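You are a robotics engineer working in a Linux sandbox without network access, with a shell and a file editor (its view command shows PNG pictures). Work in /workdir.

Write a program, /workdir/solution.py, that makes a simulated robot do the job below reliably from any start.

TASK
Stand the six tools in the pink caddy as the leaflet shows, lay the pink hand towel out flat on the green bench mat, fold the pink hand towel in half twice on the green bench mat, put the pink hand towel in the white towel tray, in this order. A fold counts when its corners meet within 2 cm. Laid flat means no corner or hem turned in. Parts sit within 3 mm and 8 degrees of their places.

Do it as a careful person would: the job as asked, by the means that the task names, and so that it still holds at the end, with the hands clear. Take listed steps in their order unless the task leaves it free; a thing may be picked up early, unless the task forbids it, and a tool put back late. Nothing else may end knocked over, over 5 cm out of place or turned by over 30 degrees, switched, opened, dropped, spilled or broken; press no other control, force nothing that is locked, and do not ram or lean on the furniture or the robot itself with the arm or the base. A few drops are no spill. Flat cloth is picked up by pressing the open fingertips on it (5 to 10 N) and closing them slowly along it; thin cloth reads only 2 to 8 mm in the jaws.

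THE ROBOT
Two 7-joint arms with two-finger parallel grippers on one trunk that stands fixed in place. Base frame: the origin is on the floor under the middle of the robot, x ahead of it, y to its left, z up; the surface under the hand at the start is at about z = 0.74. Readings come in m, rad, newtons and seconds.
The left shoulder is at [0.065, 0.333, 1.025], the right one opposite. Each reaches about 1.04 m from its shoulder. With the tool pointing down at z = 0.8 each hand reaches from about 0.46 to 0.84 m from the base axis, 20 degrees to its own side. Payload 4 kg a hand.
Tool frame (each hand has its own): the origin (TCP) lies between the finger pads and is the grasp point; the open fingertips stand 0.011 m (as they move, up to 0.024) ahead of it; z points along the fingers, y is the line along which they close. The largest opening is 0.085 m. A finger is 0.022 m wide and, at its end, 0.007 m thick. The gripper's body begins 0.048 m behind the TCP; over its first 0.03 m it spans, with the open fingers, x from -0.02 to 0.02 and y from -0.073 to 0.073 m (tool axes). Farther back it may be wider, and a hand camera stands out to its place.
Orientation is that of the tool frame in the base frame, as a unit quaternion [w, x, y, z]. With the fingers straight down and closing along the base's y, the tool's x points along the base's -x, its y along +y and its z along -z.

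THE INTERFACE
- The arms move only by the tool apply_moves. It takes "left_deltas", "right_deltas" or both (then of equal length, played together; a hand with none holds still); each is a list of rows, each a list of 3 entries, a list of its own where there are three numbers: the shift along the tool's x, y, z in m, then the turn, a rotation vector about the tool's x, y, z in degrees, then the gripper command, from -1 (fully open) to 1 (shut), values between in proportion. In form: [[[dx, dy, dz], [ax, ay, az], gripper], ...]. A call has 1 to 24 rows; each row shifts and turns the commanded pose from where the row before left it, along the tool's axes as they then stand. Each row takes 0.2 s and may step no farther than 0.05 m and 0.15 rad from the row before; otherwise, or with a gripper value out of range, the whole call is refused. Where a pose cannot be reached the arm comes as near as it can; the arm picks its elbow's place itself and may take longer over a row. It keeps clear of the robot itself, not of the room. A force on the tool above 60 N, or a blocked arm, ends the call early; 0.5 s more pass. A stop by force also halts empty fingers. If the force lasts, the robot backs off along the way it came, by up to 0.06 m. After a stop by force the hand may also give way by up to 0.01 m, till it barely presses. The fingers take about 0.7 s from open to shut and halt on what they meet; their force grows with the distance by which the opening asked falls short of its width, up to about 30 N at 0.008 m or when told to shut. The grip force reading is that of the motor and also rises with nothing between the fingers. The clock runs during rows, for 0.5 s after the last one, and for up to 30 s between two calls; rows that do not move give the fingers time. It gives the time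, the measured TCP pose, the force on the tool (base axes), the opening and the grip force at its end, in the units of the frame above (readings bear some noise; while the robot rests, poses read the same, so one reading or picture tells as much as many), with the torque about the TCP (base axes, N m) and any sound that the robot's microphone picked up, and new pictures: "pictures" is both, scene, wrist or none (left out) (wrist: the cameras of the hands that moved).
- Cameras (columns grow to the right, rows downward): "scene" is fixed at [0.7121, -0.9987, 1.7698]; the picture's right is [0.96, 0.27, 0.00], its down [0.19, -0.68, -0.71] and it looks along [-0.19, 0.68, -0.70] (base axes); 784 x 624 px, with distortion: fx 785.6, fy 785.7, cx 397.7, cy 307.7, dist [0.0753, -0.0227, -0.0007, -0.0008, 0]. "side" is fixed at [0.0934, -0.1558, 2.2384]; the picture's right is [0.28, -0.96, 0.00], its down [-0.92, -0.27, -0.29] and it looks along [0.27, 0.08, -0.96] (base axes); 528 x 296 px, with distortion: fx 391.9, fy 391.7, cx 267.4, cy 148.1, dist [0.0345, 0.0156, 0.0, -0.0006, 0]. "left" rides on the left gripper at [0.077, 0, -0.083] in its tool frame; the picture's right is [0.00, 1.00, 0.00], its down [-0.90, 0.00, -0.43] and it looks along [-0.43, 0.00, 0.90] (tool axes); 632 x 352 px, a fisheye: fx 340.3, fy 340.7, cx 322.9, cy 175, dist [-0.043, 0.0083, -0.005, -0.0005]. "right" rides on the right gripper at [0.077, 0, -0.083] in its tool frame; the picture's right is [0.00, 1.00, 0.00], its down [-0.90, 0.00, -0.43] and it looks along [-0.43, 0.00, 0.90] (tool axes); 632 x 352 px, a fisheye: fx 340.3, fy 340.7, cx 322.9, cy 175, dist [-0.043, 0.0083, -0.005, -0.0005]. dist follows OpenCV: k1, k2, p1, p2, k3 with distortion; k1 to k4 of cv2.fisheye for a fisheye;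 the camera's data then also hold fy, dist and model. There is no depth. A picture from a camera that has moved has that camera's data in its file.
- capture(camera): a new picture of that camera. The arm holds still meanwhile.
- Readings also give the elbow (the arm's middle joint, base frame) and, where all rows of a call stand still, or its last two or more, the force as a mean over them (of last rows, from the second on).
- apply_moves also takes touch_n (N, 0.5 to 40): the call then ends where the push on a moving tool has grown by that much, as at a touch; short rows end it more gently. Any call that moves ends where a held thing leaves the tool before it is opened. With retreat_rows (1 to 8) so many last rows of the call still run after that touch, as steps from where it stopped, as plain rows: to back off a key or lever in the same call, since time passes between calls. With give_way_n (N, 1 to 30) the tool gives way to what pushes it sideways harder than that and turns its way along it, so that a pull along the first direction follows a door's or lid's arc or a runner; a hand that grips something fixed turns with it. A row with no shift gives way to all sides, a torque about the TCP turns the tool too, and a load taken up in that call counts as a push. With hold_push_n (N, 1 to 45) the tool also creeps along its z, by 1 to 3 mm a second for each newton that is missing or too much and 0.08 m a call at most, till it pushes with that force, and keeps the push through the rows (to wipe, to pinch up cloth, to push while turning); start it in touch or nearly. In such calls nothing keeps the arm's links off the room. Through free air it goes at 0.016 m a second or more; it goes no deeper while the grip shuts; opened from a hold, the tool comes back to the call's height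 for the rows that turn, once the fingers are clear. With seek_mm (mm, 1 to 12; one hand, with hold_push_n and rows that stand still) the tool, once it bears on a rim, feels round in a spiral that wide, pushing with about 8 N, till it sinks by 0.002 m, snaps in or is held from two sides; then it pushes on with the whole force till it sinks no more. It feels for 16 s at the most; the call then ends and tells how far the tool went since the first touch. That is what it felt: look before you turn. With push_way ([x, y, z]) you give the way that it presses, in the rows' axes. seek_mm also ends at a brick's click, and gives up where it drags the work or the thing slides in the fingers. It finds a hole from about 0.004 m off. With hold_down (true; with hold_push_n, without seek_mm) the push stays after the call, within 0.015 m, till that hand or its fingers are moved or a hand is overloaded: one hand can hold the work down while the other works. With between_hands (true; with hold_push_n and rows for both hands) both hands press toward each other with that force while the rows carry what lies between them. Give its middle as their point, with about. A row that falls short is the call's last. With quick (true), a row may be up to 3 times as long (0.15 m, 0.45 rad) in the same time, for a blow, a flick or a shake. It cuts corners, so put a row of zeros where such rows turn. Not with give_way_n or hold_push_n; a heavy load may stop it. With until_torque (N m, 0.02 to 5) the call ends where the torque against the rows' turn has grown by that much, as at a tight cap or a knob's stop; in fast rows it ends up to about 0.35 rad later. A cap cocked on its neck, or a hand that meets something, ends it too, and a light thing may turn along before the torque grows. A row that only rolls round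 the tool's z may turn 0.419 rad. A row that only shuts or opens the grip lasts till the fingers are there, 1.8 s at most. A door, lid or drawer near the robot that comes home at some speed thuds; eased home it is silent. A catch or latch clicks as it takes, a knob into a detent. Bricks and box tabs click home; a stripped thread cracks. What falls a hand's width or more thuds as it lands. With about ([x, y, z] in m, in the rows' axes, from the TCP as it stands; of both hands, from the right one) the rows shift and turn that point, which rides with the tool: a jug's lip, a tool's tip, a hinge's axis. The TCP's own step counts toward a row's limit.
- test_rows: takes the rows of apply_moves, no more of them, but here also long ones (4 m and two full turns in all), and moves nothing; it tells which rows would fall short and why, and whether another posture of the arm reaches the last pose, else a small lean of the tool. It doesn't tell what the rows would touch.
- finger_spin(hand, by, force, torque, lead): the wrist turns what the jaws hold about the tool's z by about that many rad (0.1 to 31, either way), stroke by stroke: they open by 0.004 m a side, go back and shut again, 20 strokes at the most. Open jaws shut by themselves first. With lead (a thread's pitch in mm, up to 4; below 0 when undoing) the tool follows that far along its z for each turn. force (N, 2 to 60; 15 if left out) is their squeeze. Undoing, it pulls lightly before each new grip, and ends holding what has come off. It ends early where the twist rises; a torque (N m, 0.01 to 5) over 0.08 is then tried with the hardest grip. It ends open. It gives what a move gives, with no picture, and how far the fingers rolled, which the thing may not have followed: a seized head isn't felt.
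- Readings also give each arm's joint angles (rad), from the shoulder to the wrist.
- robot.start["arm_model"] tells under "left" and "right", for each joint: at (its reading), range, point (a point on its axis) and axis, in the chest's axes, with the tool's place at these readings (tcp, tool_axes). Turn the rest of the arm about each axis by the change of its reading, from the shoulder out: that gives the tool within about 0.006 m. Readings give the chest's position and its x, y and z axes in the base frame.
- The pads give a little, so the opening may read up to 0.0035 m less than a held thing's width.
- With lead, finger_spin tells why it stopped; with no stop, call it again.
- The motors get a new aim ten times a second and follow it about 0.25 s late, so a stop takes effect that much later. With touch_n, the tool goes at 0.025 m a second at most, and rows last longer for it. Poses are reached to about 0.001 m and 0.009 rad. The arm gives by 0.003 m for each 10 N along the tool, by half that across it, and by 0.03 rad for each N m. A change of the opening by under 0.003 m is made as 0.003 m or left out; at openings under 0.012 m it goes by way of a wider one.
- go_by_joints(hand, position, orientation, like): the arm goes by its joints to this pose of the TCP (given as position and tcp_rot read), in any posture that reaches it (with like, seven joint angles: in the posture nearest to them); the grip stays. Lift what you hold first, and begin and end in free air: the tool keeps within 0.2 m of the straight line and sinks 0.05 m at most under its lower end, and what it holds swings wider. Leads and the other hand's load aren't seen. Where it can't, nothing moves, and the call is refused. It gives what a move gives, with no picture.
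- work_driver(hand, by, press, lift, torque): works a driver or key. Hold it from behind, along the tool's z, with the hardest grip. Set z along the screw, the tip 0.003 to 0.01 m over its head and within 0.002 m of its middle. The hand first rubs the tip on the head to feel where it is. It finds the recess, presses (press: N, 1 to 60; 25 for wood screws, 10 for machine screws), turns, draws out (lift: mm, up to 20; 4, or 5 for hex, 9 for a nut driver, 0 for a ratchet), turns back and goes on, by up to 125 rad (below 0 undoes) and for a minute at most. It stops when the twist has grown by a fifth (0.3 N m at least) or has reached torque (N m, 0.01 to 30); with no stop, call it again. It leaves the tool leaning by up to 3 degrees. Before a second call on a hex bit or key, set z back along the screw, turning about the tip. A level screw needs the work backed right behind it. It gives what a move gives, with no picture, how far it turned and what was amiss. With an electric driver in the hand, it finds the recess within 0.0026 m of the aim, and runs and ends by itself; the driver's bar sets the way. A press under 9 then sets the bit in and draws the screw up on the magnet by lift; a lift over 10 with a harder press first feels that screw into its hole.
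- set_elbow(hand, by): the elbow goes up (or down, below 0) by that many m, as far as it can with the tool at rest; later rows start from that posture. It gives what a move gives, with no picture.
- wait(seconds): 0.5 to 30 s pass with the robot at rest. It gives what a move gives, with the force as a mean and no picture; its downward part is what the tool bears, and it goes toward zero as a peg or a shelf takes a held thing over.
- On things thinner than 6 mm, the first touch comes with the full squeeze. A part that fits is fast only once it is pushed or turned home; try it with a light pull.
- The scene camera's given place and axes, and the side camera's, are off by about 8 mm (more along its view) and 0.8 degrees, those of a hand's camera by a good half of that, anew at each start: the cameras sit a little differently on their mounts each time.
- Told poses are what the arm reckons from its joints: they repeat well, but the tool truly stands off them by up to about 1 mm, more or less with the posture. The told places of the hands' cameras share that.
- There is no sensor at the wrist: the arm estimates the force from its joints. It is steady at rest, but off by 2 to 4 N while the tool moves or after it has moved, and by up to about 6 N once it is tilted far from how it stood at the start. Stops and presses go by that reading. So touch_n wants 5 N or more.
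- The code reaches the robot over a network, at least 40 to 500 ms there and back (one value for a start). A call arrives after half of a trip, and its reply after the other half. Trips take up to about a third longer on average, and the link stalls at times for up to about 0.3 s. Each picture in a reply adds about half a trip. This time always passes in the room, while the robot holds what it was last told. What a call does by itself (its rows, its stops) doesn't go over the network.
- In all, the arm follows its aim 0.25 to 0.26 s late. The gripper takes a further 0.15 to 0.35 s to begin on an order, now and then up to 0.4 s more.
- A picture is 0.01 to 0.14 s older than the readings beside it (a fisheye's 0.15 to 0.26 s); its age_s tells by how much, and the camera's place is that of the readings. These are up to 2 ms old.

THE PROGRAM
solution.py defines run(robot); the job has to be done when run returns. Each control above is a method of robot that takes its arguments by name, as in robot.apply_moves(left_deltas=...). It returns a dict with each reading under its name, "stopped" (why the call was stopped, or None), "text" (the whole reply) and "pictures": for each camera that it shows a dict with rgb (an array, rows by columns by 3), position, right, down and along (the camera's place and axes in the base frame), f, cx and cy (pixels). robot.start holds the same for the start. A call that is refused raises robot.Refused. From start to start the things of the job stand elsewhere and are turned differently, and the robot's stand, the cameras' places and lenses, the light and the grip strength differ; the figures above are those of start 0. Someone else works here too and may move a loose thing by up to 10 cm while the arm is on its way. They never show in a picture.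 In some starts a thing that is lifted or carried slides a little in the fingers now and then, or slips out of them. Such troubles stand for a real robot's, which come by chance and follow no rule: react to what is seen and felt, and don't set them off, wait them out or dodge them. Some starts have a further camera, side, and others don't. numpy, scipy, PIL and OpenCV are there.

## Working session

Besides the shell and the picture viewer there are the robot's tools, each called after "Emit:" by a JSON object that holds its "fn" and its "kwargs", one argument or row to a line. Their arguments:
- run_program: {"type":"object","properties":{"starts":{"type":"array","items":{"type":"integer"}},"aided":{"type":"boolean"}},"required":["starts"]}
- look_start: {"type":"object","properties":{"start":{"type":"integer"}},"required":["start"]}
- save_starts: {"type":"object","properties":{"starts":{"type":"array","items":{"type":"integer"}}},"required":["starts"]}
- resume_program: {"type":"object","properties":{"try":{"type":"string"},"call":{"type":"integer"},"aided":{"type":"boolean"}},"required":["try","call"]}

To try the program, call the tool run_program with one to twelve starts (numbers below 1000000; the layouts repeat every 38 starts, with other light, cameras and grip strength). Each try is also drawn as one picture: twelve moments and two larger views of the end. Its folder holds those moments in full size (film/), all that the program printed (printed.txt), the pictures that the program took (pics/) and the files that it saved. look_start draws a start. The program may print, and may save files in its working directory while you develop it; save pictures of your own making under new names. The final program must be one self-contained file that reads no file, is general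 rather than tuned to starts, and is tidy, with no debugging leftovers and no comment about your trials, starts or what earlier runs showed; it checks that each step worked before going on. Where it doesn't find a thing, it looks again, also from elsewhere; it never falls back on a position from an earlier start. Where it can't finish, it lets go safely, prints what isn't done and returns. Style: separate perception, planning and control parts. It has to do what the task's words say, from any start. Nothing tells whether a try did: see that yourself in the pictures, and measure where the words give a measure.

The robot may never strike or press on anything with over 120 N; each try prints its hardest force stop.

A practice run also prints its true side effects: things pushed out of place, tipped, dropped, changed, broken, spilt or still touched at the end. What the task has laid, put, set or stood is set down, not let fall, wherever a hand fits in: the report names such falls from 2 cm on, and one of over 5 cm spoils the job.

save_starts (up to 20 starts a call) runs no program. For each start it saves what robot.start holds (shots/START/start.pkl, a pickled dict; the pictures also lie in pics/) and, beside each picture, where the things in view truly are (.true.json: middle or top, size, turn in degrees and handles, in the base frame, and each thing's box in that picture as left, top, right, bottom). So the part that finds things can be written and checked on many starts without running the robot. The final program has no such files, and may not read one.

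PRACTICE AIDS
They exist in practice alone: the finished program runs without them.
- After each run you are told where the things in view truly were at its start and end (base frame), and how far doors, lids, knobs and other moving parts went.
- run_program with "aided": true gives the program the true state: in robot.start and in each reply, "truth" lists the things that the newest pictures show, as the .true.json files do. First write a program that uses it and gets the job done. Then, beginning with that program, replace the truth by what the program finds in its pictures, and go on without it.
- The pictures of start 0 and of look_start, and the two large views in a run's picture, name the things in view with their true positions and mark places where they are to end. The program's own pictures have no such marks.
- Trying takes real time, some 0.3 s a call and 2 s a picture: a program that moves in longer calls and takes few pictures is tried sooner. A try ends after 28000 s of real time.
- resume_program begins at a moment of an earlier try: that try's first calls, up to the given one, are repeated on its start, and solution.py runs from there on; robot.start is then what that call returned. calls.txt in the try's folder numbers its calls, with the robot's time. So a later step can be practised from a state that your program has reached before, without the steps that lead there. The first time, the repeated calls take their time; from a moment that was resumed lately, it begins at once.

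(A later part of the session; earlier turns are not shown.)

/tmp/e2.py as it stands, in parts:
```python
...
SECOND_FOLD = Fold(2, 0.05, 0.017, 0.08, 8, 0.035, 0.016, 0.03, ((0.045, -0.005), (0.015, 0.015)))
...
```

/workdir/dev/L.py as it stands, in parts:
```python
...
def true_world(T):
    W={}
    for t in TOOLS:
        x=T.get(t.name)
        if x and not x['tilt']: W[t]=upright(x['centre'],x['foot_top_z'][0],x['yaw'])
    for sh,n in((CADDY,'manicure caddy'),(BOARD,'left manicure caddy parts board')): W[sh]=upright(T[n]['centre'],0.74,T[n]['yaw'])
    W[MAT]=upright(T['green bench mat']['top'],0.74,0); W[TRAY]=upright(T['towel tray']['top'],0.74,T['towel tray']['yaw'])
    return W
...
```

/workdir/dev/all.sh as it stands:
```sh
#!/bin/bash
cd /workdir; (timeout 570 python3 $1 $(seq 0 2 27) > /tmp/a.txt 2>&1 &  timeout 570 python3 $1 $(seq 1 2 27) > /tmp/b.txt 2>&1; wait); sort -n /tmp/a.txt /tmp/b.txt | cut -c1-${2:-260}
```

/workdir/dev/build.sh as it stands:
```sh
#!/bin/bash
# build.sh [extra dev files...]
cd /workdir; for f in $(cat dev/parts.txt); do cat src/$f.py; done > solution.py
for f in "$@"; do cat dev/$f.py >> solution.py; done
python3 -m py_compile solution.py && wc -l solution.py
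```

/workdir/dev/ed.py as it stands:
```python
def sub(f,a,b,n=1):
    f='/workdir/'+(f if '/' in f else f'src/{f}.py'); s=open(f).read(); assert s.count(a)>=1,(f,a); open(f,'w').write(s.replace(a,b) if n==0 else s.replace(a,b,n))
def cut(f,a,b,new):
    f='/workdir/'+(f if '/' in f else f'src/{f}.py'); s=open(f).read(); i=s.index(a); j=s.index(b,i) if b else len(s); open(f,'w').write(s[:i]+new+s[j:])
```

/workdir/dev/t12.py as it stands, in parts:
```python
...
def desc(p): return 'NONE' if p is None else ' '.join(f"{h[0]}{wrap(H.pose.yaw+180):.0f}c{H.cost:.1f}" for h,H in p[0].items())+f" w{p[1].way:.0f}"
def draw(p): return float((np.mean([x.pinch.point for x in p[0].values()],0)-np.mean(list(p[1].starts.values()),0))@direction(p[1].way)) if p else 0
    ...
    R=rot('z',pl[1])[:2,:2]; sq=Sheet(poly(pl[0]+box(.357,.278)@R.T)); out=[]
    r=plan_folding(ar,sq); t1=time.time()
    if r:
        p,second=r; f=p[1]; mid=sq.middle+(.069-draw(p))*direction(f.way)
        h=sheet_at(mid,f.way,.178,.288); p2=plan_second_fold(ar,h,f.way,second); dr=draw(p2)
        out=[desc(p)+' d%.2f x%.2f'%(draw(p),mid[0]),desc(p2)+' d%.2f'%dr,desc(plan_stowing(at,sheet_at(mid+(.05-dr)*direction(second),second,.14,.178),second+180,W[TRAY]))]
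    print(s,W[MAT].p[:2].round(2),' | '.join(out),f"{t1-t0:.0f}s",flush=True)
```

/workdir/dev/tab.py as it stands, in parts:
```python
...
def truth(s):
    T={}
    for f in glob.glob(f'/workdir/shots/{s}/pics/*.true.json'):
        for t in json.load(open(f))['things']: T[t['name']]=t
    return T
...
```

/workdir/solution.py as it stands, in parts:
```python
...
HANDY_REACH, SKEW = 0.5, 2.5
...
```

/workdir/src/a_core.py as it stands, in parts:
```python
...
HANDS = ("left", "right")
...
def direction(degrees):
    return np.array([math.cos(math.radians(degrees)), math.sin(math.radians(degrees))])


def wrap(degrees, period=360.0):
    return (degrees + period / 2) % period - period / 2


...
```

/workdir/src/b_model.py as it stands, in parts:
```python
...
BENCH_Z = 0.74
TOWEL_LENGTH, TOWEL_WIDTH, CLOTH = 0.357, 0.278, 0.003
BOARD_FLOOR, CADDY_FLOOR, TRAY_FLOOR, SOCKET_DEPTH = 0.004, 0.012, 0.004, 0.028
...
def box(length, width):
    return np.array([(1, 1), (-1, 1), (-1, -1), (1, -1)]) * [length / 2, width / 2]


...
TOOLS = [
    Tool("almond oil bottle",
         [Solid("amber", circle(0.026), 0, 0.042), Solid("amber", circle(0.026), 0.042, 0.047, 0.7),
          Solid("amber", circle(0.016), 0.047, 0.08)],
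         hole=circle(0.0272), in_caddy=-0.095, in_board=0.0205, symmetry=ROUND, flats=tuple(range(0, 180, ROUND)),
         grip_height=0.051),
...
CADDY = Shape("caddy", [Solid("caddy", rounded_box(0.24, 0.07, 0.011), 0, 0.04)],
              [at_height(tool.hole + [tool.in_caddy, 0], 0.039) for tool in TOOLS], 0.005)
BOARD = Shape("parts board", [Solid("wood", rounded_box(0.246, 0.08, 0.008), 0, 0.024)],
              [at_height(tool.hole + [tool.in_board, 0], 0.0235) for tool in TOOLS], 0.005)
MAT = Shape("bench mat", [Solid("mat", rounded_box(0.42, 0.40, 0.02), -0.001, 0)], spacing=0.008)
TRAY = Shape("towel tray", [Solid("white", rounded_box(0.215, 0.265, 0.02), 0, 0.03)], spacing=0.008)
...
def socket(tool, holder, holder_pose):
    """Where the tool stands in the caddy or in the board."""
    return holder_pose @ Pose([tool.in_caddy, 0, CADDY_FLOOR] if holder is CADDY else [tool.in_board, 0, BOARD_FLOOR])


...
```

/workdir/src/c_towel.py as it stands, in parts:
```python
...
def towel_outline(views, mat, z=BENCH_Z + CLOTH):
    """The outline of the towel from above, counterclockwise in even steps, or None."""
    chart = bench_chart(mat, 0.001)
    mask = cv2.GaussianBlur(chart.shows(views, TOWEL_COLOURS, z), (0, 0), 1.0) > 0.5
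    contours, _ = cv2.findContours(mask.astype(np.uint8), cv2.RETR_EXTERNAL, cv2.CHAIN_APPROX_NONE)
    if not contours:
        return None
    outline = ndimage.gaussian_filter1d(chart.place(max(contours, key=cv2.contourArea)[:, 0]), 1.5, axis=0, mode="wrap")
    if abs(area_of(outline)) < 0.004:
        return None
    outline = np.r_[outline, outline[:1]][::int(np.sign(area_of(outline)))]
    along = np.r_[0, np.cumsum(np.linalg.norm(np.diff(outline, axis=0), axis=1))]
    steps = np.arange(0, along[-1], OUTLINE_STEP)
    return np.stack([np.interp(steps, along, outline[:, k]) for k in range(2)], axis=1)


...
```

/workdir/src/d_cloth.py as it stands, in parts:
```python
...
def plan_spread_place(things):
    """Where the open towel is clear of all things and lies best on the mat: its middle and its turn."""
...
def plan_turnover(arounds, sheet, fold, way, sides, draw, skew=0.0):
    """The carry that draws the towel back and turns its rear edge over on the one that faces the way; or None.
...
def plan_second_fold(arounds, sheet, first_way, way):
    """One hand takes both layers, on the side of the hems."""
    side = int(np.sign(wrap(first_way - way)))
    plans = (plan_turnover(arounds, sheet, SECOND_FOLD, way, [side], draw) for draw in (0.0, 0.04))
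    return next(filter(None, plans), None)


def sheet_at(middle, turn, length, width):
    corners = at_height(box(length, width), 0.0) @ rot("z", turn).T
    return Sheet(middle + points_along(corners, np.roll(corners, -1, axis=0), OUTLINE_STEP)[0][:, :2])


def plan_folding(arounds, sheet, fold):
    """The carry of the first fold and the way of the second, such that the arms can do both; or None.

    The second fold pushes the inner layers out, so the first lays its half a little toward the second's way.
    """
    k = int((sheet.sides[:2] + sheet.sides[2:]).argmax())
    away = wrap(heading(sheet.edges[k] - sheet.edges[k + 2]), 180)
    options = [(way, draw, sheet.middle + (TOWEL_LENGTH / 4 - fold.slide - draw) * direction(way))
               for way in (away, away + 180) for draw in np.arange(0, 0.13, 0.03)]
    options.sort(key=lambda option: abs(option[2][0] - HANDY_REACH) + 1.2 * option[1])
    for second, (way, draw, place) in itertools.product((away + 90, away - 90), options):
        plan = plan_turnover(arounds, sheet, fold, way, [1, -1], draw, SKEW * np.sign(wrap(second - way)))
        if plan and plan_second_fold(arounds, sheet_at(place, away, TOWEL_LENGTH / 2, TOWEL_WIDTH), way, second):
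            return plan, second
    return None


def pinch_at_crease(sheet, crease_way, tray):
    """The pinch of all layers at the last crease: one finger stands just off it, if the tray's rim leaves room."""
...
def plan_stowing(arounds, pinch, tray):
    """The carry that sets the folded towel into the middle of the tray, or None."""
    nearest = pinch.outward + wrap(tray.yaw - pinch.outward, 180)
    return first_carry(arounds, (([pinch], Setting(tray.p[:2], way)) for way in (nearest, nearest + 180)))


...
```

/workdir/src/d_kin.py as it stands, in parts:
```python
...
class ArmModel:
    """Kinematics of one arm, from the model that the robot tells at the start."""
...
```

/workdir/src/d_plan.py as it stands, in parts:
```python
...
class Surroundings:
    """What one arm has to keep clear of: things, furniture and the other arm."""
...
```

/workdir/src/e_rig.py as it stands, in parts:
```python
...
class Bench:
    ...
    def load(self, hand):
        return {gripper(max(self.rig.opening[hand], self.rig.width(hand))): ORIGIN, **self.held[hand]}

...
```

```bash
cd /workdir; python - <<'E'
import sys; sys.path.insert(0,'dev')
from ed import *
sub('b_model','TOWEL_LENGTH, TOWEL_WIDTH, CLOTH = 0.357, 0.278, 0.003','TOWEL_LENGTH, TOWEL_WIDTH, CLOTH, FOLD_TOLERANCE = 0.357, 0.278, 0.003, 0.02')
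sub('dev/t12.py','r=plan_folding(ar,sq)','r=plan_folding(ar,sq,FIRST_FOLDS[0])')
sub('dev/t12.py','sq.middle+(.069-draw(p))','sq.middle+(.078-draw(p))')
sub('dev/t12.py','desc(plan_stowing(at,sheet_at(mid+(.05-dr)*direction(second),second,.14,.178),second+180,W[TRAY]))]','desc(p3:=plan_stowing(at,pinch_at_crease(sheet_at(mid+(.05-dr)*direction(second),second,.14,.178),second+180,W[TRAY]),W[TRAY]))+(" tilt%.0f"%np.degrees(np.arccos(-[*p3[0].values()][0].top[2,2])) if p3 else "")]')
E
dev/build.sh; dev/all.sh dev/t12.py
```

```text
2442 solution.py
  out=[desc(p)+' d%.2f x%.2f'%(draw(p),mid[0]),desc(p2)+' d%.2f'%dr,desc(p3:=plan_stowing(at,pinch_at_crease(sheet_at(mid+(.05-dr)*direction(second),second,.14,.178),second+180,W[TRAY]),W[TRAY]))+(" tilt%.0f"%np.degrees(np.arccos(-[*p3[0].values()][0].top[2,2]
  out=[desc(p)+' d%.2f x%.2f'%(draw(p),mid[0]),desc(p2)+' d%.2f'%dr,desc(p3:=plan_stowing(at,pinch_at_crease(sheet_at(mid+(.05-dr)*direction(second),second,.14,.178),second+180,W[TRAY]),W[TRAY]))+(" tilt%.0f"%np.degrees(np.arccos(-[*p3[0].values()][0].top[2,2]
/workdir/dev/t12.py:16: RuntimeWarning: invalid value encountered in arccos
/workdir/dev/t12.py:16: RuntimeWarning: invalid value encountered in arccos
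0 [ 0.49 -0.07] l90c0.0 r90c0.0 w0 d0.00 x0.55 | r-180c0.0 w90 d0.00 | r-180c0.0 w-100 tilt0 2s
1 [ 0.64 -0.12] l90c0.0 r90c0.0 w-0 d0.06 x0.64 | r180c0.0 w90 d0.00 | r-180c0.0 w-110 tilt0 4s
2 [ 0.64 -0.02] l90c0.0 r90c0.0 w-0 d0.03 x0.67 | r180c0.0 w90 d0.00 | r-180c0.0 w-94 tilt0 4s
3 [ 0.64 -0.12] l90c0.0 r90c0.0 w-0 d0.03 x0.67 | r180c0.0 w90 d0.00 | r-180c0.0 w-115 tiltnan 3s
4 [0.54 0.03] l90c0.0 r90c0.0 w0 d0.00 x0.60 | r-180c0.0 w90 d0.00 | r0c0.0 w-98 tilt0 6s
5 [ 0.69 -0.07] l90c0.0 r90c0.0 w-0 d0.06 x0.69 | r180c0.0 w90 d0.00 | r-180c0.0 w-91 tilt0 3s
6 [ 0.64 -0.12] l90c0.0 r90c0.0 w-0 d0.03 x0.67 | r-180c0.0 w90 d0.00 | r-180c0.0 w-91 tilt0 3s
7 [0.64 0.08] l90c0.0 r90c0.0 w0 d0.03 x0.67 | r180c0.0 w90 d0.00 | r-2c0.6 w-98 tilt12 3s
8 [ 0.54 -0.02] r-90c0.0 l-90c0.0 w180 d0.00 x0.44 | r180c0.0 w90 d0.00 | r-180c0.0 w-68 tilt0 2s
9 [0.64 0.08] l90c0.0 r90c0.0 w0 d0.03 x0.67 | r180c0.0 w90 d0.00 | r-2c0.6 w-91 tilt12 3s
10 [ 0.54 -0.02] r-90c0.0 l-90c0.0 w180 d0.00 x0.44 | r180c0.0 w90 d0.00 | r-180c0.0 w-80 tilt0 2s
11 [ 0.59 -0.07] l87c0.0 r87c0.0 w-3 d0.00 x0.65 | r177c0.0 w87 d0.00 | r177c0.0 w-113 tiltnan 4s
12 [0.54 0.18] r-92c1.2 l-90c0.0 w-180 d0.00 x0.44 | r-180c0.0 w90 d0.00 | r0c0.0 w-83 tilt0 2s
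13 [ 0.59 -0.07] l87c0.0 r87c0.0 w-3 d0.09 x0.56 | r173c1.2 w87 d0.00 | r177c0.0 w-62 tilt0 7s
14 [ 0.54 -0.02] r-90c0.0 l-90c0.0 w180 d0.00 x0.44 | r180c0.0 w90 d0.00 | r-180c0.0 w-78 tilt0 3s
15 [ 0.69 -0.07] l90c0.0 r90c0.0 w0 d0.09 x0.66 | r-180c0.0 w90 d0.00 | r-180c0.0 w-67 tilt0 4s
16 [0.59 0.03] r-91c0.6 l-89c0.6 w-180 d0.00 x0.49 | r180c0.0 w90 d0.00 | r-180c0.0 w-78 tilt0 2s
17 [ 0.64 -0.02] l90c0.0 r90c0.0 w-0 d0.03 x0.67 | r180c0.0 w90 d0.00 | r0c0.0 w-103 tilt0 3s
18 [ 0.64 -0.07] l93c0.0 r93c0.0 w3 d0.03 x0.67 | r-177c0.0 w93 d0.00 | r-177c0.0 w-62 tilt0 4s
19 [ 0.59 -0.07] r-90c0.0 l-88c1.2 w180 d0.00 x0.49 | r-180c0.0 w90 d0.00 | r-180c0.0 w-117 tilt0 2s
20 [ 0.44 -0.12] l-91c0.6 r-92c1.2 w-0 d0.00 x0.50 | r-180c0.0 w90 d0.00 | r-180c0.0 w-62 tilt0 2s
21 [0.59 0.03] r-91c0.6 l-89c0.6 w-180 d0.00 x0.49 | r180c0.0 w90 d0.00 | r0c0.0 w-115 tilt0 2s
22 [ 0.64 -0.07] l87c0.0 r87c0.0 w-3 d0.06 x0.64 | r177c0.0 w87 d0.00 | r177c0.0 w-115 tiltnan 4s
23 [0.49 0.13] l92c1.2 r91c0.6 w-0 d0.00 x0.55 | r180c0.0 w90 d0.00 | r-180c0.0 w-76 tilt0 2s
24 [ 0.54 -0.12] r-90c0.0 l-90c0.0 w180 d0.00 x0.45 | NONE d0.00 | r-180c0.0 w-84 tilt0 2s
25 [ 0.54 -0.02] r-90c0.0 l-90c0.0 w180 d0.00 x0.44 | r180c0.0 w90 d0.00 | r-180c0.0 w-112 tilt0 2s
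26 [ 0.49 -0.07] l93c0.0 r93c0.0 w3 d0.00 x0.55 | r-177c0.0 w93 d0.04 | r-177c0.0 w-118 tilt0 3s
27 [0.49 0.03] l91c0.6 r90c0.0 w-0 d0.00 x0.55 | r180c0.0 w90 d0.00 | r0c0.0 w-104 tilt0 2s
```

```bash
cd /workdir; cat > dev/t22.py <<'E'
exec(open('/workdir/dev/t12.py').read().split("for s in")[0])
for s in map(int,sys.argv[1:]):
    T=truth(s); W=true_world(T); D=load(s); A={h:ArmModel(D,h) for h in HANDS}
    for t in TOOLS: W[t]=socket(t,CADDY,W[CADDY])
    ar={h:Surroundings(A[h],W) for h in HANDS}; pl=plan_spread_place(W); print(s,pl,W[MAT].p,W[CADDY].p,W[BOARD].p,W[TRAY].p)
    for x in np.arange(W[MAT].p[0]-0.12,W[MAT].p[0]+0.1,0.025):
        h=sheet_at(np.array([x,pl[0][1]]),pl[1],.178,.284)
        print('%.3f'%x,[desc(plan_turnover(ar,h,SECOND_FOLD,w+pl[1],[1],d)) for w in(90,-90) for d in (0,0.04)])
E
python dev/t22.py 24 13
```

```text
24 (array([ 0.523, -0.065]), 0) [ 0.538 -0.12   0.74 ] [0.573 0.343 0.74 ] [0.42  0.225 0.74 ] [ 0.507 -0.337  0.74 ]
0.418 ['r180c0.0 w90', 'NONE', 'NONE', 'NONE']
0.443 ['NONE', 'NONE', 'NONE', 'NONE']
0.468 ['NONE', 'NONE', 'r0c0.0 w-90', 'r0c0.0 w-90']
0.493 ['NONE', 'NONE', 'r0c0.0 w-90', 'r0c0.0 w-90']
0.518 ['NONE', 'NONE', 'r0c0.0 w-90', 'r0c0.0 w-90']
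0.543 ['NONE', 'NONE', 'r0c0.0 w-90', 'r0c0.0 w-90']
0.568 ['NONE', 'NONE', 'r0c0.0 w-90', 'r0c0.0 w-90']
0.593 ['NONE', 'NONE', 'r0c0.0 w-90', 'r0c0.0 w-90']
0.618 ['NONE', 'NONE', 'r0c0.0 w-90', 'r0c0.0 w-90']
13 (array([ 0.573, -0.045]), -3) [ 0.588 -0.07   0.74 ] [0.659 0.189 0.74 ] [0.447 0.237 0.74 ] [ 0.573 -0.33   0.74 ]
0.468 ['r177c0.0 w87', 'r177c0.0 w87', 'r-3c0.0 w-93', 'r-3c0.0 w-93']
0.493 ['r177c0.0 w87', 'r177c0.0 w87', 'r-3c0.0 w-93', 'r-3c0.0 w-93']
0.518 ['r177c0.0 w87', 'r177c0.0 w87', 'r-3c0.0 w-93', 'r-3c0.0 w-93']
0.543 ['r177c0.0 w87', 'NONE', 'r-3c0.0 w-93', 'r-3c0.0 w-93']
0.568 ['r173c1.2 w87', 'NONE', 'r-3c0.0 w-93', 'r-3c0.0 w-93']
0.593 ['NONE', 'NONE', 'r-3c0.0 w-93', 'r-3c0.0 w-93']
0.618 ['NONE', 'NONE', 'r-1c0.6 w-93', 'r-1c0.6 w-93']
0.643 ['NONE', 'NONE', 'NONE', 'NONE']
0.668 ['NONE', 'NONE', 'NONE', 'NONE']
```

```bash
cd /workdir; python - <<'E'
import sys; sys.path.insert(0,'dev')
from ed import *
cut('d_cloth','    for second, (way, draw, place) in itertools','    return None\n\n\ndef pinch_at_crease','''    for leeway, second, (way, draw, place) in itertools.product((1, 0), (away + 90, away - 90), options):
        strips = (sheet_at(place + leeway * shift, away, TOWEL_LENGTH / 2, TOWEL_WIDTH) for shift in box(0.03, 0.016))
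        if all(plan_second_fold(arounds, strip, way, second) for strip in strips):
            plan = plan_turnover(arounds, sheet, fold, way, [1, -1], draw, SKEW * np.sign(wrap(second - way)))
            if plan:
                return plan, second
''')
sub('dev/t12.py','np.arccos(-[*p3[0].values()][0].top[2,2])','np.arccos(min(1,-[*p3[0].values()][0].top[2,2]))')
E
dev/build.sh; dev/all.sh dev/t12.py | awk '{print $1,$4,$5,$6,$7,$8,$9,$10,$11,$12,$13,$14,$15,$16,$17,$18,$19}' | grep -v "r180c0.0 w90 d0.00\|r-180c0.0 w90 d0.00"; cat > dev/var.py <<'E'
E
dev/build.sh hooks skip film var
```

```text
2444 solution.py
11 -0.07] l87c0.0 r87c0.0 w-3 d0.00 x0.65 | r177c0.0 w87 d0.00 | r177c0.0 w-113 tilt0 4s 
13 -0.07] l87c0.0 r87c0.0 w-3 d0.12 x0.53 | r177c0.0 w87 d0.00 | r177c0.0 w-62 tilt0 7s 
18 -0.07] l93c0.0 r93c0.0 w3 d0.06 x0.64 | r-177c0.0 w93 d0.00 | r-177c0.0 w-62 tilt0 4s 
22 -0.07] l87c0.0 r87c0.0 w-3 d0.06 x0.64 | r177c0.0 w87 d0.00 | r177c0.0 w-115 tilt0 6s 
24 -0.12] l90c0.0 r90c0.0 w-0 d0.00 x0.60 | r0c0.0 w-90 d0.00 | r180c0.0 w96 tilt0 12s 
26 -0.07] l93c0.0 r93c0.0 w3 d0.00 x0.55 | r-177c0.0 w93 d0.04 | r-177c0.0 w-118 tilt0 3s 
2561 solution.py
```

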